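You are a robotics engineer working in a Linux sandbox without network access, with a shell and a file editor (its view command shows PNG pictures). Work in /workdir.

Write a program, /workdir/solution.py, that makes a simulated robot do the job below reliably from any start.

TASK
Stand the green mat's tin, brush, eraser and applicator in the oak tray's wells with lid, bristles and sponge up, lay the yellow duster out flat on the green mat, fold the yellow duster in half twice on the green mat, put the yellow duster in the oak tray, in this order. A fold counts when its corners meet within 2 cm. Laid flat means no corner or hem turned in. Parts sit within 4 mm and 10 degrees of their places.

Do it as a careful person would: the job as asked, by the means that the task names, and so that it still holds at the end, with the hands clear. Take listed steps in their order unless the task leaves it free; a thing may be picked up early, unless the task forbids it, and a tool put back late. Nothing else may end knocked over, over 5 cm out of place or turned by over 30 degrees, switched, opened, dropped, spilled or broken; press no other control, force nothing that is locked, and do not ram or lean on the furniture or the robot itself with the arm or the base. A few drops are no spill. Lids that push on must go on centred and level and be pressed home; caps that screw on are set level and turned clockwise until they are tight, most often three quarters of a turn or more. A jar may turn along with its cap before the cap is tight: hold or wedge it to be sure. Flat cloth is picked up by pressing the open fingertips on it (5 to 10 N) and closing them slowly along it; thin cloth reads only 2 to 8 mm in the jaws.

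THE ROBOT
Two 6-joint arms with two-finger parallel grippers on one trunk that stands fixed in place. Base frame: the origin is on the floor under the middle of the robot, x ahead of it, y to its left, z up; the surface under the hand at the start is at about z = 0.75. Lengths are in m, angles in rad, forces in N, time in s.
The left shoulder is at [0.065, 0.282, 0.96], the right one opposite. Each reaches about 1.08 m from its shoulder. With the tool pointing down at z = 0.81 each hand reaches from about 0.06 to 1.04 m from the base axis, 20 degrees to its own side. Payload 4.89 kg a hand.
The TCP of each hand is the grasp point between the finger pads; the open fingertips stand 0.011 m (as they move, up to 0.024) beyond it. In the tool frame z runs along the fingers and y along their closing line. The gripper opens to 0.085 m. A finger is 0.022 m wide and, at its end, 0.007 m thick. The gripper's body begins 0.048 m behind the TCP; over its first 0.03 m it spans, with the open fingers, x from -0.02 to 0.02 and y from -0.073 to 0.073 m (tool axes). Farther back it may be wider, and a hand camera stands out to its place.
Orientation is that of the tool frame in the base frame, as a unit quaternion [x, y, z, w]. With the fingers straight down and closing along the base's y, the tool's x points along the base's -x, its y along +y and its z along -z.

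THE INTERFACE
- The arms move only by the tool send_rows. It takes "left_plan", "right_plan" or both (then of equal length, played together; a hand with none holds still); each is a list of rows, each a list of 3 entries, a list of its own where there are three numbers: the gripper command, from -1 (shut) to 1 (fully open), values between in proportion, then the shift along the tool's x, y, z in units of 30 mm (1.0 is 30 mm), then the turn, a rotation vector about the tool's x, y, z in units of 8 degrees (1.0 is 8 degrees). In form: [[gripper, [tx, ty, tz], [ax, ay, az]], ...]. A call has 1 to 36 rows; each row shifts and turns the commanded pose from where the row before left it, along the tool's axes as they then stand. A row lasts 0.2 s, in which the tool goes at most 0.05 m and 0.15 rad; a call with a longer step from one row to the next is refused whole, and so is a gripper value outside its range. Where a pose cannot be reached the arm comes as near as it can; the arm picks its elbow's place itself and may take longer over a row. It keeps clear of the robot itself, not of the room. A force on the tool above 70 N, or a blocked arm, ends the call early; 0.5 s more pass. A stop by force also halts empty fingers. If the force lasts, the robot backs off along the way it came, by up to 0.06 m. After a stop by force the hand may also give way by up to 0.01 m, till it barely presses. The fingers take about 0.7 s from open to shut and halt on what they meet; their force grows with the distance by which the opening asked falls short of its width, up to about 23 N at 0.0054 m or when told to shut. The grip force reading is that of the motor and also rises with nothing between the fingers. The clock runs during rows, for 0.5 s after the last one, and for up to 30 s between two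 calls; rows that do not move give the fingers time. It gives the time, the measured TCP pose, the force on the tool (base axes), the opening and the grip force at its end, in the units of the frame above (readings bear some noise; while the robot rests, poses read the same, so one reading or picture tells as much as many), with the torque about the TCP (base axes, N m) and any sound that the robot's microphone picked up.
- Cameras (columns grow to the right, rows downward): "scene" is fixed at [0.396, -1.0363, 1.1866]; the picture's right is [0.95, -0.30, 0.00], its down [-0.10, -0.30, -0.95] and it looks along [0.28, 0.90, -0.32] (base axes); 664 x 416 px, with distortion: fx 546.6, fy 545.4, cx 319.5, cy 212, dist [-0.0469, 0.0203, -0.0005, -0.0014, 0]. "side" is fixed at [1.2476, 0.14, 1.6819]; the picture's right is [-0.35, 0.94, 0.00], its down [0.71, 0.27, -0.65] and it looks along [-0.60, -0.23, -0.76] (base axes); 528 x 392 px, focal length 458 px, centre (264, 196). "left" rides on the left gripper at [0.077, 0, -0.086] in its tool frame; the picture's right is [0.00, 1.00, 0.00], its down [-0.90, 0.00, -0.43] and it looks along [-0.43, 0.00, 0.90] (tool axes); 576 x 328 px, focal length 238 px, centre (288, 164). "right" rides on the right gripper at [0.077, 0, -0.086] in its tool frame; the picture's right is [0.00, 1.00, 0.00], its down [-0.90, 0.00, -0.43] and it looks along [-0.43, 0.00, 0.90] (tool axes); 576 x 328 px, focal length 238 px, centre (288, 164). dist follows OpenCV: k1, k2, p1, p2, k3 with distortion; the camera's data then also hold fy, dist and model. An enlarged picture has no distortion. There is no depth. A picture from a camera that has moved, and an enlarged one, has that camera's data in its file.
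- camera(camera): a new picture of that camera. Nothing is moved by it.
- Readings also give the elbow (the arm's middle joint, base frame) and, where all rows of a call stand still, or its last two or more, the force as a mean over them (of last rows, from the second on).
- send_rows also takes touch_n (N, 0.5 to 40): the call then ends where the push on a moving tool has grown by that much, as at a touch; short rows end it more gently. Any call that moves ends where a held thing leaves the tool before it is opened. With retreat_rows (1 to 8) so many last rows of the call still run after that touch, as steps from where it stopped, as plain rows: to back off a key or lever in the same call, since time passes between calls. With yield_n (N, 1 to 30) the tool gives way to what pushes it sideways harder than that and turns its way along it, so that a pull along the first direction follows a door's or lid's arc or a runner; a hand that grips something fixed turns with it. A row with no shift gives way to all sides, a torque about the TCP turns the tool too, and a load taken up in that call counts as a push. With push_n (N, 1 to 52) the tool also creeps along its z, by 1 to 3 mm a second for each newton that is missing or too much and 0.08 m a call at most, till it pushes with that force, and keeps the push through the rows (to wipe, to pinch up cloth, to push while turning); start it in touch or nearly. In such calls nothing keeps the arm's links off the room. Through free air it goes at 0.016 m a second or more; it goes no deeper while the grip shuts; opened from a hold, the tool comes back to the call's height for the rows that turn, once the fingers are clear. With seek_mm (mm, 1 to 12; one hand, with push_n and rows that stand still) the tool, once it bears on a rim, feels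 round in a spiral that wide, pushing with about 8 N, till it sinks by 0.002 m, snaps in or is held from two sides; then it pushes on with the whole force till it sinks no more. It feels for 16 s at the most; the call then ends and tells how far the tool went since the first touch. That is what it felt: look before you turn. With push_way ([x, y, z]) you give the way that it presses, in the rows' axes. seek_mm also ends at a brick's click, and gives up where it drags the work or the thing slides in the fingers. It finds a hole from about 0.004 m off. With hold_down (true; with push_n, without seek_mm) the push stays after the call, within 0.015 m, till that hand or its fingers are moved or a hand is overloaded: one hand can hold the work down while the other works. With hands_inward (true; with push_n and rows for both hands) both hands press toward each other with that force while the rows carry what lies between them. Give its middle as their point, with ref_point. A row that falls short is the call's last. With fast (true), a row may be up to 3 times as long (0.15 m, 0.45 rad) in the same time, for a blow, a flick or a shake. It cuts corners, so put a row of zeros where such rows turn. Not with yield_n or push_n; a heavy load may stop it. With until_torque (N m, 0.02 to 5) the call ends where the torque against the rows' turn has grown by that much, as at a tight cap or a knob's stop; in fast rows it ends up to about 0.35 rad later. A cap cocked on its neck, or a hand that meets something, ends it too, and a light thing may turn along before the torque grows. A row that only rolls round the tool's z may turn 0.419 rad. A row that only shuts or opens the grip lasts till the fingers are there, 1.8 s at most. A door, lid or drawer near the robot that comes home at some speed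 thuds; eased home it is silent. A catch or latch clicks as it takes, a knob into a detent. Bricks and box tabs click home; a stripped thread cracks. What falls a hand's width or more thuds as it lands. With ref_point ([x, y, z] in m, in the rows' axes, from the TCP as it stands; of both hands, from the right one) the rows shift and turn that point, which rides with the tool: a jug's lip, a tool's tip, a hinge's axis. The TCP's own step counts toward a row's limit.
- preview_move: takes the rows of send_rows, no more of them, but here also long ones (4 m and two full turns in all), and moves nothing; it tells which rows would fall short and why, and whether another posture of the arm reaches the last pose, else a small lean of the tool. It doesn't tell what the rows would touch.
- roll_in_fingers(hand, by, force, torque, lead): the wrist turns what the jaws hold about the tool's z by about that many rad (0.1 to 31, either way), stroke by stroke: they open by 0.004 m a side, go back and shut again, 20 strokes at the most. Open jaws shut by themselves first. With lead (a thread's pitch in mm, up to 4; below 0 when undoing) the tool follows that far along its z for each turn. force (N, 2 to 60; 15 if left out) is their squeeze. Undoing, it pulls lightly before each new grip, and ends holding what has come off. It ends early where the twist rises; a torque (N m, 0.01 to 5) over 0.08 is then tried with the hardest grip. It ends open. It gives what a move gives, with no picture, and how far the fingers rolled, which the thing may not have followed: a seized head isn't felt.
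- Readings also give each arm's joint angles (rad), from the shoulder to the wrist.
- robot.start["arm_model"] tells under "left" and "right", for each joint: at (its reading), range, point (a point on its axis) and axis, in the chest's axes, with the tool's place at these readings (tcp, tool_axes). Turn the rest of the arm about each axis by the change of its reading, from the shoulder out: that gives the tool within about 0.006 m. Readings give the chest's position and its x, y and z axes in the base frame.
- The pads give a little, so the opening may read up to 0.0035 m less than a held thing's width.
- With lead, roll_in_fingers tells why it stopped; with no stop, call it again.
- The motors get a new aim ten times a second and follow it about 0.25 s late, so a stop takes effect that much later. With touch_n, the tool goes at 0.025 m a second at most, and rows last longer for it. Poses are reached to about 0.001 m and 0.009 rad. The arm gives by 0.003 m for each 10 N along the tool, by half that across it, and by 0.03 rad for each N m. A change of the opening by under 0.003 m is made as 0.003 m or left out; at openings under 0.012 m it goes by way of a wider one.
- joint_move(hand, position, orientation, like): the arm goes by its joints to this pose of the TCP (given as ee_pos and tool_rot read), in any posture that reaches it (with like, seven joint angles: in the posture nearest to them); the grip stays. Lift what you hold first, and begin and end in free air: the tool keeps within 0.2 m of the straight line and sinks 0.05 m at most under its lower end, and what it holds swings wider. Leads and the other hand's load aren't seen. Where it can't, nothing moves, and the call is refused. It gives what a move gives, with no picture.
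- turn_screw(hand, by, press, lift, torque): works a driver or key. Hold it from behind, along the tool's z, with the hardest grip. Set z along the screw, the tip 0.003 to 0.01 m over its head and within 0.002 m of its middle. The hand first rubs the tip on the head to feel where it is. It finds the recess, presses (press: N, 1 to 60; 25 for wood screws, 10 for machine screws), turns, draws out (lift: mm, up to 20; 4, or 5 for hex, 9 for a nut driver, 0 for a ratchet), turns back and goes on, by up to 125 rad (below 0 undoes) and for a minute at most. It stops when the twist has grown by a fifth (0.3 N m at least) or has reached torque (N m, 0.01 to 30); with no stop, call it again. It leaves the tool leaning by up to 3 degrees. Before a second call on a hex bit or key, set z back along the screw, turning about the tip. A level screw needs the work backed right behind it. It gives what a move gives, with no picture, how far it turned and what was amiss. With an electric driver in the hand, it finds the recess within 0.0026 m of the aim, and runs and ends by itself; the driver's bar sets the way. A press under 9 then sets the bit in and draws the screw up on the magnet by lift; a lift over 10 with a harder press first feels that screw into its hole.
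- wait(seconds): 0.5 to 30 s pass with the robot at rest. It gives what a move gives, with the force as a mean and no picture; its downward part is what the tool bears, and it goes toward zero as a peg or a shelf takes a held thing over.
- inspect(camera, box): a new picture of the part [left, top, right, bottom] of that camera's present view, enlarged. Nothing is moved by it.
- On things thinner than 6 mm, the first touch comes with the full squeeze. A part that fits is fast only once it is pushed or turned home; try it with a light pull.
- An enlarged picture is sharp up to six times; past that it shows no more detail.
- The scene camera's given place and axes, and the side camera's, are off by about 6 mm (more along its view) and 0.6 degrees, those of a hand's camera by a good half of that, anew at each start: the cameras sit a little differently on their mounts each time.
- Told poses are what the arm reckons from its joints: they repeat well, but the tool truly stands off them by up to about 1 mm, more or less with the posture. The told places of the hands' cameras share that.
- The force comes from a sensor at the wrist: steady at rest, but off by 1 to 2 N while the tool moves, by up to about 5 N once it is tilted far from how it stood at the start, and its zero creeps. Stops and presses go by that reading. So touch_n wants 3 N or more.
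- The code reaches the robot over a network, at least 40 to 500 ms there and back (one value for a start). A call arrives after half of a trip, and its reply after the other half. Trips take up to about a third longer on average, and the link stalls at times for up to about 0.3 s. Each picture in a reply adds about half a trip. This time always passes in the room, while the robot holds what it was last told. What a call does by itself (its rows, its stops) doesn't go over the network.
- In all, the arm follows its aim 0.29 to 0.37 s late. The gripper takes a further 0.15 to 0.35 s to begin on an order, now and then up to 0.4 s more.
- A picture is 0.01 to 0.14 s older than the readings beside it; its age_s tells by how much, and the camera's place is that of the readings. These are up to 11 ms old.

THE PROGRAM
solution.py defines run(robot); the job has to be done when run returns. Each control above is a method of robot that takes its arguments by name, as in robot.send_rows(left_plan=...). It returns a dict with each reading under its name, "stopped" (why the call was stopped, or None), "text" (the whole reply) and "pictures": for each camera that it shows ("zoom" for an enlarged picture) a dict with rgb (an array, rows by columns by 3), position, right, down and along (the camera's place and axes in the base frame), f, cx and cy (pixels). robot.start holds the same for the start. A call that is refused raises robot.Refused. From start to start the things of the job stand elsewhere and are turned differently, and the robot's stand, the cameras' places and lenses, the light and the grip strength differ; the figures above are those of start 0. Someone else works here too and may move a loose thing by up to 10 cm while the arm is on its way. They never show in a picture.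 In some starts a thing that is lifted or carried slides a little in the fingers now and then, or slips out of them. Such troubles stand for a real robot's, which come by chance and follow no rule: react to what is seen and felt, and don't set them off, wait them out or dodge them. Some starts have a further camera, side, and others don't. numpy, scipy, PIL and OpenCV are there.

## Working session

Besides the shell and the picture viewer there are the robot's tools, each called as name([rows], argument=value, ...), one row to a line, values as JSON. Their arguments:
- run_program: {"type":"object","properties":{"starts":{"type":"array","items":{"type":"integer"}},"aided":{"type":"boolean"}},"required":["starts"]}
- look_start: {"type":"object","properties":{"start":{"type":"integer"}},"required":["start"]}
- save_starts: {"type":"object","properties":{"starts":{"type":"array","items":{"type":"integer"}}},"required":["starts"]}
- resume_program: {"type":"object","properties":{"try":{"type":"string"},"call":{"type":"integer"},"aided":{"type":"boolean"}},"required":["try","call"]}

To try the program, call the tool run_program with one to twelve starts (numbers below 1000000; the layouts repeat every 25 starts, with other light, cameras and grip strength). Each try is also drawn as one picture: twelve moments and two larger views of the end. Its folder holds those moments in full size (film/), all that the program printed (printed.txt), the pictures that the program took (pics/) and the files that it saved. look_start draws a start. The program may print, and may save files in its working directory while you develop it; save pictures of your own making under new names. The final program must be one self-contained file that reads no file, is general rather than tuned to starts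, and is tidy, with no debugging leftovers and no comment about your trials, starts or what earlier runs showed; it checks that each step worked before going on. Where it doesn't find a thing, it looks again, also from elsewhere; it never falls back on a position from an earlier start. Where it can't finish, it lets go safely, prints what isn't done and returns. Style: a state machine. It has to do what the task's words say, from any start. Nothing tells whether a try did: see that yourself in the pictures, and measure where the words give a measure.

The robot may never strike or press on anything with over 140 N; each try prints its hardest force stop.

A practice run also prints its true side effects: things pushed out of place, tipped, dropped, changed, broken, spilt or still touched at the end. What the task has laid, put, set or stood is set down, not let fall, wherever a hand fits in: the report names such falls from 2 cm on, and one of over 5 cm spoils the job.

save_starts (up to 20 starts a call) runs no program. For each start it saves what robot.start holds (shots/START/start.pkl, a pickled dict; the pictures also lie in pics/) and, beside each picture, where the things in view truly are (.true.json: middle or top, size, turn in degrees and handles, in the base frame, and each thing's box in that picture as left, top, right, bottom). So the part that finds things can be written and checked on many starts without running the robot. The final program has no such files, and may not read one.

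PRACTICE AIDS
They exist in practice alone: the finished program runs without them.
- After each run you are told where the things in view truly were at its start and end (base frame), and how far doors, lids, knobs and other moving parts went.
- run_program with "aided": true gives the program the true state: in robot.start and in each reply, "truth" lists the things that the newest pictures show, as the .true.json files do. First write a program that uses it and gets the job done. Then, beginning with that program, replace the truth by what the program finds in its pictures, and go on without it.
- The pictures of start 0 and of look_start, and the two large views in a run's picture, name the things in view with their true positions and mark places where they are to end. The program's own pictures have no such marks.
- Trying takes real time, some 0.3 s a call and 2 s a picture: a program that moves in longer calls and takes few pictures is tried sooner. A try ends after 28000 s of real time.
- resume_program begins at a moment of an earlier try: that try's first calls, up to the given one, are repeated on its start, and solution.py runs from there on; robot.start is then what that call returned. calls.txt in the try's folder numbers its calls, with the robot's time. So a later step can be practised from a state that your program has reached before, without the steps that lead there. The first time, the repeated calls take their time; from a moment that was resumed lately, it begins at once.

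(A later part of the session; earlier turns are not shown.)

```bash
cd /workdir/dev; cat p7_cloth.py; cat p6_outline.py
```

```text
from p6_outline import *  # build: drop


# ---------------------------------------------------------------- holding the duster

HANG_Z = 1.29               # of the fingertips that hold it by one corner
INSET = 0.013               # of a pinch from the side hem
# Pinches at a corner, from the neatest to the surest: how far along the hem, how far inside it, and how wide.
PINCHES = ((INSET, 0.015, 0.036), (0.016, 0.030, 0.044), (0.035, 0.036, 0.054))
BITE = 0.034                # of a pinch from the fold that it takes up


def tipped(hand, tip, yaw, leans, gap=0.0):
    """The pose with the fingertips at `tip` for the first of `leans` in reach, and that lean's rank from 0 to 1."""
    for k, lean in enumerate(leans):
        rot = tool(yaw, lean)
        p = tip - fingertip(gap) * rot[:, 2]
        if posture(hand, p, rot)[0] <= MAX_SPAN:
            return (p, rot), k / len(leans)
    return (p, rot), 1.0


def leant(hand, tip, yaw, lean):
    """As `tipped`, for one lean, to which as much of an outward lean is added as it takes to reach."""
    return tipped(hand, tip, yaw, [lean + t * outward(hand, tip) for t in np.arange(0.0, 1.3, 0.02)])


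def squarely(hand, tip, yaw):
    """As `leant` for an upright tool, but turned so that, however it leans, its pads still stand along `yaw`."""
    (_, rot), _ = leant(hand, tip, yaw, np.zeros(2))
    return leant(hand, tip, yaw - wrap(heading(-rot[:, 0]) - yaw), np.zeros(2))


def laying_leans(hand, tip, way, least):
    """Leans from `least` along `way` on, first further that way and then round toward the arm's reach."""
    swing = wrap(heading(outward(hand, tip)) - heading(way))
    most = max(least, 1.0 * math.cos(swing))
    first = [size * way for size in np.arange(least, most, 0.03)]
    return first + [(1 - t) * most * way + t * 1.25 * outward(hand, tip) for t in np.linspace(0, 1, 30)]


def pinch_pose(hand, xy, yaw, z, gap, tilt=(0.0, 0.0)):
    """The pose with both fingertips on the level z, leant about their closing line only; also gives the lean."""
    way = along(yaw) * np.sign(along(yaw) @ outward(hand, xy))
    for lean in np.arange(0.0, 0.9, 0.03):
        rot = tool(yaw, lean * way + tilt)
        p = at(xy + way * min(0.008, 0.08 * lean), z + 0.011 * math.sin(lean)) - fingertip(gap) * rot[:, 2]
        if posture(hand, p + 0.02 * UP, rot)[0] <= MAX_SPAN:
            break
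    return (p, rot), lean


class Pair:
    """Both hands on one line of the cloth: their distance from its middle and their yaws from its heading."""

    def __init__(self, half, twists):
        self.half, self.twists = half, twists

    def poses(self, x, y, z, angle, lean):
        """Each hand's pose and strain, with the line's middle at x, y, z and the tips leant along `angle`."""
        way, found = along(angle), {}
        for hand in HANDS:
            tip = at((x, y) + SIDE[hand] * self.half * across(way), z)
            leans = laying_leans(hand, tip, way if lean >= 0 else -way, abs(lean))
            found[hand] = tipped(hand, tip, angle + self.twists[hand], leans)
        return found


class Hands:
    """The ways in which the fingers take, move and leave the cloth."""

    def __init__(self, rig, eyes, kit):
        self.rig, self.eyes, self.kit = rig, eyes, kit

    def holds(self, hand):
        return self.rig.asked[hand] == 0 and self.rig.gap(hand) > 0.0008

    def holding(self, *hands):
        if not all(self.holds(hand) for hand in hands):
            raise Setback("the duster is not in the fingers")

    def tips(self, hand):
        p, rot = self.rig.pose(hand)
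        return p + rot[:, 2] * fingertip(0.0)

    def move(self, ways, step=0.03):
        stopped = self.rig.play(self.rig.route(ways, step))
        if stopped:
            raise Setback(f"a hand was stopped: {stopped}")

    def shift(self, hands, *shifts, step=0.02):
        self.move({h: [(self.rig.aim[h][0] + s, self.rig.aim[h][1]) for s in shifts] for h in hands}, step)

    def touch_down(self, poses, gaps):
        """Brings open fingertips from above to their poses."""
        above = {h: (p + 0.04 * UP, rot) for h, (p, rot) in poses.items()}
        if not any(self.holds(hand) for hand in HANDS):
            self.eyes.travel(above, max(gaps.values()))
        self.rig.play(self.rig.route({h: [pose] * 3 for h, pose in above.items()}), {h: [gap] for h, gap in gaps.items()})
        self.move({h: [pose] for h, pose in poses.items()}, 0.012)

    def pinch(self, tries, yaws):
        """Presses the fingertips on the cloth, shuts them along it and lifts a little to try the hold.

        Each hand goes through its `tries`, a place and an opening each, until it has a hold.
        """
        rig = self.rig
        for k in range(max(map(len, tries.values()))):
            grips = {h: tries[h][k] for h in tries if k < len(tries[h]) and not self.holds(h)}
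            if not grips:
                break
            self.touch_down({h: pinch_pose(h, xy, yaws[h], self.kit.level(xy) + 0.002, gap)[0] for h, (xy, gap) in grips.items()},
                            {h: gap for h, (_, gap) in grips.items()})
            rig.play({h: [rig.aim[h]] * 6 for h in grips},
                     {h: np.array([3, 3, 3, 2, 1, 0]) * gap / 3 for h, (_, gap) in grips.items()}, push_n=7)
            first = [(h, gap, round(pinch_pose(h, xy, yaws[h], MAT_Z, gap)[1], 2), rig.gap(h)) for h, (xy, gap) in grips.items()]  # dbg
            lifted = rig.route({h: [(rig.aim[h][0] + 0.035 * UP, rig.aim[h][1])] * 3 for h in grips}, 0.012)
            if rig.play(lifted):
                rig.play({h: path[-1:] * 3 for h, path in lifted.items()})
            note("pinched", k, first, [rig.gap(h) for h in grips])  # dbg
        self.holding(*tries)

    def pinch_fold(self, hand, fold, way, yaw):
        """Pins all layers down with one finger, `way` from their fold, and rolls the fold up to it with the other."""
        rig, gap = self.rig, BITE + 0.008
        self.touch_down({hand: pinch_pose(hand, fold + way * (BITE - gap / 2), yaw, MAT_Z + 0.005, gap, way * 0.01)[0]}, {hand: gap})
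        rig.play({hand: [rig.aim[hand]] * 4}, push_n=8)
        p, rot = rig.aim[hand]
        gaps = [*np.repeat(np.linspace(gap, 0.012, 9)[1:], 3), *[0.0] * 5]
        rig.play({hand: [(p + at(way * (gap - g) / 2, -0.0026) - rot[:, 2] * (fingertip(g) - fingertip(gap)), rot)
                         for g in gaps]}, {hand: gaps})
        self.shift([hand], *[0.004 * UP] * 3, 0.015 * UP, step=0.005)
        note("fold pinched", hand, rig.gap(hand), self.tips(hand))  # dbg
        self.holding(hand)

    def stroke(self, hand, yaw, way, pull=(0.0, 0.0)):
        """Lowers the shut fingers along a way of x, y and height over the mat, presses, and draws them by `pull`."""
        rig = self.rig
        poses = [pinch_pose(hand, point[:2], yaw, MAT_Z + point[2], 0.0)[0] for point in way]
        self.eyes.travel({hand: poses[0]}, 0.0)
        self.move({hand: poses[1:]}, 0.006)
        rig.play({hand: [rig.aim[hand]] * 4}, push_n=3.5)
        if any(pull):
            p, rot = rig.aim[hand]
            rig.play({hand: [(p + at(pull, 0) * min(1, k / 5), rot) for k in range(1, 7)]}, push_n=3)
        self.shift([hand], 0.04 * UP)

    def sweep(self, pair, keys, step):
        """Moves a pair of hands through keys of x, y, z, heading and lean."""
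        keys, dense = np.array(keys, float), []
        for a, b in zip(keys, keys[1:]):
            count = math.ceil(max(apart(a[:3], b[:3]) + pair.half * abs(b[3] - a[3]), 1e-6) / step)
            dense += [pair.poses(*(a + (b - a) * k / count)) for k in range(1, count + 1)]
        self.move({hand: [poses[hand][0] for poses in dense] for hand in HANDS}, 0.045)
        self.holding(*HANDS)

    def stretch(self, pair, half, key, step):
        """Widens a pair of hands to `half`, or until the cloth between them is taut."""
        pair.half = half
        if self.rig.play(self.rig.route({hand: [pose] for hand, (pose, _) in pair.poses(*key).items()}, step), touch_n=4):
            pair.half = min(half, apart(self.tips("left"), self.tips("right")) / 2)
        note("stretch", half, pair.half)  # dbg

    def slide_out(self, ways):
        """Opens fingers that lean along each hand's way and draws them back from the cloth."""
        aim = self.rig.aim
        self.rig.fingers(ways, [0.02])
        self.move({h: [(aim[h][0] + at(-back * way, rise), aim[h][1]) for back, rise in ((0.04, 0.016), (0.045, 0.07))]
                   for h, way in ways.items()}, 0.02)

    def reach_under(self, point, azimuth, back, dip=0.445):
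        """The pose of a hand that comes from aside, its camera below it, `back` short of the point."""
        rot = tool(azimuth, along(azimuth) * (math.pi / 2 - dip))
        return point - at(along(azimuth), 0) * back, rot

    def take_lowest(self, holder, spot):
        """Hangs the cloth over a spot and takes its lowest tip with the other hand; gives the length between."""
        rig, taker = self.rig, OTHER[holder]
        azimuth = heading(outward(taker, spot)) - SIDE[taker] * 0.7
        yaw, top = azimuth + math.pi, at(spot, HANG_Z)
        hang = tipped(holder, top, yaw, [t * outward(holder, spot) for t in np.arange(0, 1.4, 0.03)])[0]
        p, rot = rig.aim[holder]
        self.move({holder: [(at(p, HANG_Z), reaching(holder, at(p, HANG_Z), heading(-rot[:, 0]))), hang]})
        self.holding(holder)
        for attempt in range(4):
            tip, lines = top + at(along(yaw) * 0.05, -0.35), []
            aside = min((azimuth - 0.8, azimuth + 0.8), key=lambda a: abs(posture(taker, *self.reach_under(tip, a, 0.2))[0] - 0.5))
            first, last = (azimuth, aside) if attempt % 2 else (aside, azimuth)
            for way, back in ((first, 0.2), (last, 0.2), (last, 0.08)):
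                view = self.reach_under(tip + 0.015 * UP, way, back)
                rig.go(taker, view, view, view, gap=0.07)
                line = lowest_tip(self.eyes.look(taker), tip)
                if line is None:
                    raise Setback("the duster is not seen to hang from the hand")
                lines.append(line)
                tip = meeting(lines) if len(lines) > 1 else line[1]
                note("tip", tip, self.rig.pose(taker)[0])  # dbg
            truth(rig, "hanging")  # dbg
            self.move({taker: [self.reach_under(tip + 0.016 * UP, last, -0.005 * (attempt > 1))] * 2}, 0.02)
            rig.fingers([taker], [0.0])
            self.holding(holder)
            if self.holds(taker):
                return apart(top, tip)
            rig.go(taker, self.reach_under(tip, last, 0.2), gap=0.07)
        raise Setback("the duster's lowest corner was missed")
from p5_kit import *  # build: drop


# ---------------------------------------------------------------- seeing the duster

HEM = 0.294


class Corner:
    """A convex corner of an outline, with the ways along its two edges."""

    def __init__(self, point, back, forth):
        self.point, self.back, self.forth = point, unit(back), unit(forth)
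        self.angle = math.acos(np.clip(self.back @ self.forth, -1, 1))
        self.inward = unit(self.back + self.forth)


class Hem:
    """Two corners that a hem seems to join, as the hands would share them, and how much speaks against it."""

    def __init__(self, first, second, bow):
        way = unit(second.point - first.point)
        self.inward, self.length = across(way), apart(first.point, second.point)
        self.corners = dict(zip(HANDS, sorted((first, second), key=lambda corner: corner.point @ (0.5, -1.0))))
        self.angle = heading(-across(self.corners["left"].point - self.corners["right"].point))
        self.flaw = abs(self.length - HEM) + bow + 0.03 * max(abs(corner.angle - math.pi / 2) for corner in (first, second))

    def spot(self, hand, aside, inside):
        return self.corners[hand].point - SIDE[hand] * aside * across(along(self.angle)) + inside * self.inward


class Outline:
    """The duster's outline from above, anticlockwise in steps of a millimetre."""

    def __init__(self, blob):
        self.blob, self.centre, self.area = blob, blob.centre, blob.area
        ring = blob.outline if cv2.contourArea(np.float32(blob.outline), True) > 0 else blob.outline[::-1]
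        ring = ndimage.gaussian_filter1d(ring, 1.0, axis=0, mode="wrap")
        run = np.cumsum(np.linalg.norm(ring - np.roll(ring, 1, 0), axis=1))
        self.line = np.column_stack([np.interp(np.arange(0, run[-1], 0.001), run, v, period=run[-1]) for v in ring.T])
        self.in_view = blob.chart.value(ndimage.binary_erosion(blob.chart.seen, iterations=5), self.line) > 0.5

    def corners(self, arm, widest):
        """The corners narrower than `widest` between chords of the length `arm`, by their places in the line."""
        steps = round(arm * 1000)
        back, forth = (np.roll(self.line, k, 0) - self.line for k in (steps, -steps))
        angle = (np.arctan2(*back.T[::-1]) - np.arctan2(*forth.T[::-1])) % (2 * math.pi)
        peaks = (angle == ndimage.minimum_filter1d(angle, 2 * steps, mode="wrap")) & (angle < widest) & self.in_view
        return {int(k): Corner(self.line[k], back[k], forth[k]) for k in np.flatnonzero(peaks)}

    def hems(self):
        corners, found = self.corners(0.03, 2.3), []
        for i, first in corners.items():
            for j, second in corners.items():
                if -0.075 < apart(first.point, second.point) - HEM < 0.03:
                    between = np.roll(self.line, -i, 0)[:(j - i) % len(self.line)]
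                    bow = np.abs((between - first.point) @ across(unit(second.point - first.point))).max()
                    if bow < 0.04:
                        found.append(Hem(first, second, bow))
        return found

    def box(self, angle):
        """The frame and size of the rectangle, turned by about `angle`, that the edges follow, and its corners.

        The corners are the outline's own, near right first and then anticlockwise.
        """
        frame = Frame(self.blob.frame.centre, angle + wrap(self.blob.frame.angle - angle, math.pi / 2))
        for _ in range(2):
            local = frame.into(self.line)
            scaled = local / np.abs(local).max(0)
            sides, slopes = [], []
            for axis, sign in ((0, -1), (0, 1), (1, -1), (1, 1)):
                side = local[(sign * scaled[:, axis] > 0.5) & (np.abs(scaled[:, 1 - axis]) < 0.8)]
                slope, level = np.polyfit(side[:, 1 - axis], side[:, axis], 1) if len(side) > 5 else (0.0, 0.0)
                sides.append(level)
                slopes.append(slope if axis else -slope)
            sides = np.reshape(sides, (2, 2))
            frame = Frame(frame.out(sides.mean(1)), frame.angle + np.mean(slopes))
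        local = frame.into(self.line)
        corners = np.array([local[(local @ way).argmax()] for way in ((-1, -1), (1, -1), (1, 1), (-1, 1))])
        return frame, sides[:, 1] - sides[:, 0] + self.blob.chart.cell, corners


def spot_duster(pictures, tray, centre, half, z, cell=0.001):
    """The largest yellow patch round `centre`, with its pale sheen, if it is large enough for the duster."""
    chart = Chart(pictures, centre, half, z, cell)
    near = cv2.dilate(cv2.morphologyEx(np.uint8(chart.yellow), cv2.MORPH_OPEN, chart.disc(0.002)), chart.disc(0.012)) > 0
    sheen = near & chart.seen & (chart.warm > 0.03) & (chart.cool < -0.25) & (TRAY.beyond(tray.into(chart.xy)) > 0.02)
    blobs = chart.blobs(chart.yellow | sheen, close=0.002)
    return blobs[0] if blobs and blobs[0].area > 0.007 else None


def lowest_tip(picture, near):
    """The sight line to the lowest point of the cloth that hangs about the point `near`, or None."""
    count, labels = cv2.connectedComponents(np.uint8(is_yellow(*tints(picture.rgb)[:2]) & (picture.free > 0)))
    rays = picture.rays(np.moveaxis(np.indices(labels.shape)[::-1], 0, -1) + 0.5)
    facing = at(unit((near - picture.position)[:2]), 0)
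    points = picture.position + rays * ((near - picture.position) @ facing / (rays @ facing))[..., None]
    within = (np.linalg.norm(points[..., :2] - near[:2], axis=-1) < 0.18) & (points[..., 2] > picture.position[2] - 0.05)
    sizes = np.bincount(labels[within], minlength=count)[1:]
    if count < 2 or sizes.max() < 60:
        return None
    cloth = within & np.isin(labels, 1 + np.flatnonzero(sizes > 0.2 * sizes.max()))
    bottom = cloth & (points[..., 2] < points[cloth][:, 2].min() + 0.002)
    return picture.position, points[bottom][points[bottom][:, 2].argmin()]


def meeting(lines):
    """The point nearest to sight lines, each given by its camera and a point on it; near views count more."""
    weights = [(np.eye(3) - np.outer(unit(q - p), unit(q - p))) / apart(p, q) ** 2 for p, q in lines]
    return np.linalg.solve(sum(weights), sum(w @ p for w, (p, _) in zip(weights, lines)))
```

```bash
cd /workdir/dev; cat p4_eyes.py; cat e12.py; cat rs.py
```

```text
from p3_shapes import *  # build: drop


# ---------------------------------------------------------------- looking

SIGHT = 0.20                # between the fingers and the clearest line of sight of a hand's camera
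TRAVEL_Z = 0.90
REST = {h: (np.array([0.42, 0.42 * SIDE[h], 1.08]), tool()) for h in HANDS}


def viewpoint(hand, target, distance, yaws):
    """A pose that looks at the target from above, as nearly straight down as the arm's reach allows."""
    way = outward(hand, target)
    for slant in np.arange(0.0, 1.0, 0.03):
        tilt = turn(at(-across(way), 0) * slant)
        for yaw in yaws:
            rot = tilt @ tool(yaw, -SIGHT * along(yaw))
            p = target + tilt @ UP * distance - rot @ CAMERA_AT
            if reachable(hand, p, rot):
                return p, rot
    raise Setback("a place is too far off to look at")


class Eyes:
    """Takes the hands' cameras where they are needed and keeps what is known of them."""

    def __init__(self, rig):
        self.rig = rig
        self.error = {h: np.zeros(6) for h in HANDS}
        self.balance = {h: white_balance(np.float32(rig.robot.start["pictures"][h]["rgb"])) for h in HANDS}

    def travel(self, goals, gap=None):
        """Moves hands to their goals by way of a safe height; a hand without a goal goes to rest."""
        rig = self.rig
        ends = {hand: goals.get(hand, REST[hand]) for hand in HANDS}
        for _ in range(2):
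            starts, ways = {}, {}
            for hand, (q, end) in ends.items():
                p, rot = rig.aim[hand]
                if hand in goals or apart(p, q) > 0.01:
                    starts[hand] = [(at(p, max(p[2], TRAVEL_Z)), rot)]
                    if ends[hand] is REST[hand] and apart(p, rig.aim[OTHER[hand]][0]) < 0.35:
                        starts[hand].append((starts[hand][0][0] + (0.0, 0.12 * SIDE[hand], 0.0), rot))
                    ways[hand] = [(at(q, max(q[2], TRAVEL_Z)), end), (q, end), (q, end)]
            stopped = rig.play(rig.route(starts)) or rig.play(rig.route(ways), None if gap is None else dict.fromkeys(goals, [gap]))
            if not stopped and all(apart(rig.pose(hand)[0], q) < 0.015 for hand, (q, _) in ends.items()):
                return
        raise Setback(f"an arm did not get where it was to go: {stopped}")

    def rest(self):
        self.travel(REST, OPEN)

    def look(self, hand, target=None, half=None):
        """A picture from where the hand is, enlarged to `half` round the target if that is given."""
        if target is None:
            data = self.rig.robot.camera(camera=hand)["pictures"][hand]
        else:
            lens = self.rig.robot.start["pictures"][hand]
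            p, rot = self.rig.pose(hand)
            local = (rot.T @ (target - p) - CAMERA_AT) @ CAMERA_AXES
            size = np.array(lens["rgb"].shape[1::-1], float)
            span = size * min(1.0, 2 * lens["f"] * half / local[2] / size[1])
            corner = np.clip([lens["cx"], lens["cy"]] + lens["f"] * local[:2] / local[2] - span / 2, 0, size - span)
            box = [int(v) for v in (*corner, *(corner + span))]
            data = self.rig.robot.inspect(camera=hand, box=box)["pictures"]["zoom"]
        return Picture(data, self.error[hand], self.balance[hand], self.rig.gap(hand))

    def peer(self, hand, target, distance, half, yaws=None):
        """Goes over the target and takes an enlarged picture of it."""
        ahead = heading(outward(hand, target))
        yaws = yaws or [ahead + SIDE[hand] * swing for swing in (0.0, 0.8, 1.6, 2.2)]
        self.travel({hand: viewpoint(hand, target, distance, yaws)}, OPEN)
        return self.look(hand, target, half)

    def overview(self, spots):
        """Wide pictures of the table from over each hand's spot."""
        self.travel({hand: (at(xy, 1.16), reaching(hand, at(xy, 1.16), 0.0)) for hand, xy in spots.items()}, OPEN)
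        return [self.look(hand) for hand in spots]

    def calibrate(self, hand, tray):
        """Fits how the hand's camera sits on its mount from views all round the wells; gives the tray."""
        wells = at(tray.out((-0.09, 0.0)), BLOCK_Z)
        ahead = heading(outward(hand, wells))
        pictures = []
        for swing, distance, aside in ((-2.2, 0.22, 0), (0, 0.26, -0.13), (0, 0.26, 0.13), (1, 0.36, 0), (2.2, 0.22, 0)):
            spot = wells + at(across(along(ahead)), 0) * aside
            self.travel({hand: viewpoint(hand, spot, distance, [ahead + swing])}, OPEN)
            pictures.append(self.look(hand, wells, 0.1))
        tray, error, share = fit_tray(pictures, tray, 0.012, np.zeros(6))
        note("calibrate", hand, tray.centre * 1000, tray.angle, error * 1000, share)  # dbg
        if share < 0.3:
            raise Setback("the tray's wells are not where they seemed")
        self.error[hand] = error
        return tray
from rs import resume,pop
def zoomscene(d,point,half):
    import json,glob
    c=json.load(open(sorted(glob.glob('/workdir/runs/050_start20/pics/*scene.json'))[-1]))
    from cam import project
    u,v=project(c,point)[0]; s=c['f']*half/apart(point,c['position'])
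    return d.rig.robot.inspect(camera='scene',box=[int(u-1.5*s),int(v-s),int(u+1.5*s),int(v+s)])
def run(robot):
    d=resume(robot,'038_start20',globals()); rig=d.rig
    rig.robot.camera(camera='scene')
    stack,size=Frame((0.7013,-0.367),math.radians(1.19)),np.array([0.1497,0.1482])
    hand='right'; twist=math.pi if 0 else 0.0
    edge=stack.out((0.0,size[1]/2))
    lane=Frame(d.kit.tray.out(COMPARTMENT),d.kit.tray.angle+math.pi/2)
    truth(rig,'start')
    d.pinch_fold(hand,edge,-stack.axes[1],stack.angle+twist); truth(rig,'pinched'); zoomscene(d,d.tips(hand),0.08)
    t=d.tips(hand)
    P=lambda tip,a:squarely(hand,tip,a+twist)[0]
    d.move({hand:[P(t+(0,0.0,0.04),stack.angle),P(t+(0.0,-0.03,0.13),stack.angle)]},0.012); truth(rig,'hang'); zoomscene(d,d.tips(hand)-0.05*UP,0.1)
    a=d.kit.tray.angle
    d.move({hand:[P(at(lane.out((-0.18,0)),0.90),a)]},0.02); truth(rig,'lane'); zoomscene(d,d.tips(hand)-0.05*UP,0.1)
    d.move({hand:[P(at(lane.out((s,0)),z),a) for s,z in ((-0.15,0.888),(-0.10,0.88),(-0.05,0.85))]},0.012); truth(rig,'wall'); zoomscene(d,d.tips(hand)-0.03*UP,0.1)
    d.move({hand:[P(at(lane.out((s,0)),z),a) for s,z in ((0,0.81),(0.05,0.785),(0.06,0.776))]},0.012); truth(rig,'in'); zoomscene(d,d.tips(hand),0.1)
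    rig.fingers([hand],[0.02]); d.shift([hand], *[at(0.005*d.kit.tray.axes[1],rise) for rise in (0.03,0.08)])
    d.place=d.kit.tray.out(COMPARTMENT); d.see(0.11,a); d.square(HEM/2,a,0.018)
import pickle
def resume(robot,run,G,held=()):
    """G: the program's globals"""
    from dbg import Spy
    st=pickle.load(open(f'/workdir/runs/{run}/state.pkl','rb'))
    pickle.dump(st,open('state.pkl','wb'))
    robot=Spy(robot); robot.start=dict(robot.start); robot.start['pictures']=st[2]
    rig=G['Rig'](robot)
    for h in held: rig.asked[h]=0
    eyes=G['Eyes'](rig); eyes.error,eyes.balance=st[0],st[1]
    kit=G['Kit'](rig,eyes,G['Frame'](*st[3]),G['Frame'](*st[4]))
    d=G['Duster'](rig,eyes,kit)
    d.floor=G['Chart']([],kit.mat.out((0.0,-0.1)),0.32,0.759,0.004); d.room=st[6]
    d.place=kit.mat.out((-0.1,-0.1))
    return d
def pop():
    """next job from dev/queue (one python literal per line)"""
    L=open('/workdir/dev/queue').read().splitlines()
    open('/workdir/dev/queue','w').write('\n'.join(L[1:]))
    return eval(L[0])
```

```bash
cd /workdir; cat dev/dbg.py; for s in 7 12 19; do echo == $s; grep -E "TRUTH (taut|box|pinched|in|down|hover)|^.{0,12}(taut|sled|fold pinched)" runs/071_start$s/notes.txt | tail -14 | cut -c1-230; done; nproc; python3 -c "import mujoco" 
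```

```text
import json, time, numpy as np, cv2, os
class Spy:
    """logs calls"""
    def __init__(s,robot):
        s._r=robot; s.start=robot.start; s.Refused=robot.Refused; s.n=0; s.f=open('log.txt','w'); s.truth={}; s.t0=time.time(); s._note(robot.start); s.time=robot.start.get('time',0)
    def _note(s,r):
        for t in r.get('truth',[]) or []:
            if 'centre' in t: s.truth[t['name']]=t
        s.time=r.get('time',getattr(s,'time',0))
    def __getattr__(s,name):
        fn=getattr(s._r,name)
        def call(**kw):
            s.n+=1; t=time.time()
            r=fn(**kw); s._note(r)
            short={k:(len(v) if k.endswith('_plan') else v) for k,v in kw.items()}
            keys=[k for k in r if k not in('text','truth','pictures') and not any(x in k for x in('elbow','chest','allow','torque','tool_rot','angles'))]
            s.f.write(f'{s.n} {name} {short} real={time.time()-t:.1f} '+' '.join(f'{k}={r[k]}' for k in keys)+'\n'); s.f.flush()
            return r
        return call
    def thing(s,name):
        return next(t for n,t in s.truth.items() if name in n)
def cl(rig,tag,cam='side'):
    r=rig.robot.camera(camera=cam); t=rig.robot.thing('duster')
    print('%s [call %d t=%.0f]'%(tag,rig.robot.n,rig.robot.time), t['own_corners'],t['lies_open'],t['top_z'],'gaps',rig.gap('left'),rig.gap('right'))
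    return np.array(t['own_corners'])
SPY=[None]
_init=Spy.__init__
def _reg(s,robot): _init(s,robot); SPY[0]=s
Spy.__init__=_reg
def _fmt(v):
    if isinstance(v,(float,np.floating)): return '%.4g'%v if abs(v)<100 else '%.1f'%v
    if isinstance(v,(np.ndarray,list,tuple)): return '['+' '.join(_fmt(x) for x in v)+']'
    return str(v)
def note(*a):
    s=SPY[0]; line=(f'{s.n} t={s.time:.0f} ' if s else '')+' '.join(_fmt(v) for v in a)
    if s: open('notes.txt','a').write(line+'\n')
    else: print(line)
def truth(rig,tag):
    sp=rig.robot
    if not any('duster' in n for n in sp.truth): return
    r=sp.camera(camera='scene'); t=sp.thing('duster'); C=np.array(t['own_corners'])
    d=lambda i,j:np.linalg.norm(C[i]-C[j])*1000
    note('   TRUTH',tag,np.round(C*1000).astype(int).tolist(),'open',t['lies_open'],'top',t['top_z'],'d01 12 23 30 02 13',[int(round(d(*k))) for k in((0,1),(1,2),(2,3),(3,0),(0,2),(1,3))])
    return C
== 7
330 t=704    TRUTH hover [[566 -199 762] [643 -220 857] [643 -218 859] [574 -209 760]] open 0.29 top 0.863 d01 12 23 30 02 13 [124 3 121 13 125 120]
333 t=708    TRUTH down [[566 -199 762] [581 -206 792] [581 -204 794] [574 -209 760]] open 0.27 top 0.799 d01 12 23 30 02 13 [34 3 35 13 36 33]
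338 t=718 taut 0 1.728 [153.9 151.5]
339 t=718    TRUTH taut [[566 -199 760] [571 -208 763] [575 -206 764] [574 -210 760]] open 0.27 top 0.778 d01 12 23 30 02 13 [11 5 6 14 12 5]
348 t=736 taut 1 1.819 [151.7 151.5]
349 t=736    TRUTH taut [[565 -199 760] [566 -208 762] [569 -205 763] [574 -210 760]] open 0.26 top 0.776 d01 12 23 30 02 13 [9 4 8 14 8 8]
358 t=756 taut 2 6.798 [151.5 151.4]
359 t=756    TRUTH taut [[564 -198 760] [560 -208 761] [563 -205 763] [574 -210 760]] open 0.27 top 0.776 d01 12 23 30 02 13 [11 5 12 16 8 14]
363 t=759    TRUTH box [[564 -198 760] [560 -208 761] [563 -205 763] [574 -210 760]] open 0.27 top 0.776 d01 12 23 30 02 13 [11 5 12 16 8 14]
373 t=785 fold pinched left 0.0016 [0.6789 -0.1372 0.7688]
373 t=785 sled left -1.571 0.2308 [0.04053 -3.881e-05]
374 t=785    TRUTH pinched [[565 -201 760] [562 -210 761] [565 -207 763] [573 -210 760]] open 0.24 top 0.793 d01 12 23 30 02 13 [10 5 9 12 7 11]
377 t=797    TRUTH in [[898 35 766] [905 32 770] [922 64 771] [907 38 766]] open 0.26 top 0.787 d01 12 23 30 02 13 [9 36 30 9 38 7]
383 t=806    TRUTH box [[899 35 766] [905 32 770] [922 63 771] [907 38 766]] open 0.27 top 0.786 d01 12 23 30 02 13 [8 35 30 9 37 7]
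== 12
314 t=611    TRUTH box [[759 -64 766] [550 -156 770] [641 -422 760] [856 -325 764]] open 0.86 top 0.77 d01 12 23 30 02 13 [228 281 236 278 377 350]
331 t=656    TRUTH box [[572 -146 761] [779 -103 769] [858 -375 760] [652 -422 769]] open 0.84 top 0.778 d01 12 23 30 02 13 [212 283 211 287 366 343]
348 t=700    TRUTH box [[900 -86 762] [615 -107 764] [635 -388 770] [902 -374 766]] open 0.96 top 0.774 d01 12 23 30 02 13 [286 282 267 288 402 392]
372 t=746    TRUTH box [[901 -86 761] [618 -108 759] [624 -389 774] [903 -376 764]] open 0.96 top 0.774 d01 12 23 30 02 13 [284 281 279 290 411 391]
398 t=808    TRUTH hover [[698 -272 858] [706 -262 852] [614 -263 760] [618 -257 767]] open 0.28 top 0.864 d01 12 23 30 02 13 [14 130 10 122 129 122]
401 t=811    TRUTH down [[631 -263 792] [640 -252 787] [614 -263 760] [618 -257 767]] open 0.26 top 0.799 d01 12 23 30 02 13 [15 39 10 29 36 30]
406 t=820 taut 0 4.457 [150.9 149.4]
407 t=820    TRUTH taut [[618 -258 770] [632 -257 767] [614 -263 760] [618 -257 767]] open 0.26 top 0.775 d01 12 23 30 02 13 [14 20 10 3 12 14]
411 t=823    TRUTH box [[618 -258 770] [632 -257 767] [614 -263 760] [618 -257 767]] open 0.26 top 0.775 d01 12 23 30 02 13 [14 20 10 3 12 14]
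421 t=848 fold pinched right 0.0025 [0.7326 -0.1982 0.768]
421 t=848 sled right 1.571 0.3538 [0.04135 -0.001889]
422 t=848    TRUTH pinched [[616 -258 770] [638 -256 766] [614 -263 760] [615 -257 766]] open 0.23 top 0.787 d01 12 23 30 02 13 [22 26 9 4 11 23]
425 t=861    TRUTH in [[993 18 775] [983 48 769] [1002 16 766] [999 20 773]] open 0.23 top 0.821 d01 12 23 30 02 13 [32 37 9 7 13 32]
431 t=871    TRUTH box [[995 15 777] [985 45 770] [1002 15 765] [1000 18 773]] open 0.25 top 0.788 d01 12 23 30 02 13 [32 35 9 7 14 31]
== 19
232 t=482    TRUTH box [[972 -375 760] [950 -83 760] [661 -109 772] [691 -400 774]] open 0.99 top 0.774 d01 12 23 30 02 13 [293 290 293 282 409 410]
259 t=536    TRUTH box [[954 -392 760] [934 -100 760] [642 -128 769] [674 -418 771]] open 0.99 top 0.771 d01 12 23 30 02 13 [293 293 292 281 409 411]
285 t=602    TRUTH hover [[667 -246 760] [739 -279 857] [740 -269 860] [673 -253 760]] open 0.28 top 0.868 d01 12 23 30 02 13 [125 10 121 9 126 120]
288 t=606    TRUTH down [[667 -246 760] [678 -258 793] [680 -249 796] [673 -253 760]] open 0.26 top 0.803 d01 12 23 30 02 13 [37 10 37 9 38 34]
293 t=616 taut 0 2.981 [152.7 150.8]
294 t=616    TRUTH taut [[667 -246 760] [667 -254 765] [670 -247 769] [673 -253 760]] open 0.26 top 0.776 d01 12 23 30 02 13 [9 9 11 9 10 8]
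303 t=634 taut 1 6.091 [151.2 151.0]
304 t=634    TRUTH taut [[664 -245 760] [663 -253 765] [665 -246 768] [673 -253 760]] open 0.25 top 0.776 d01 12 23 30 02 13 [9 8 13 12 8 11]
308 t=638    TRUTH box [[664 -245 760] [663 -253 765] [665 -246 768] [673 -253 760]] open 0.25 top 0.776 d01 12 23 30 02 13 [9 8 13 12 8 11]
318 t=665 fold pinched right 0.002 [0.7824 -0.1856 0.7689]
318 t=665 sled right 1.571 0.5385 [0.04105 0.0007246]
319 t=665    TRUTH pinched [[662 -246 760] [661 -254 765] [664 -247 768] [672 -254 760]] open 0.23 top 0.784 d01 12 23 30 02 13 [9 8 13 13 8 12]
322 t=677    TRUTH in [[1049 19 767] [1052 20 776] [1052 41 778] [1052 19 765]] open 0.22 top 0.828 d01 12 23 30 02 13 [10 21 26 4 25 11]
328 t=689    TRUTH box [[1049 18 767] [1052 19 776] [1052 40 779] [1052 18 765]] open 0.26 top 0.784 d01 12 23 30 02 13 [10 21 26 4 25 11]
2
```

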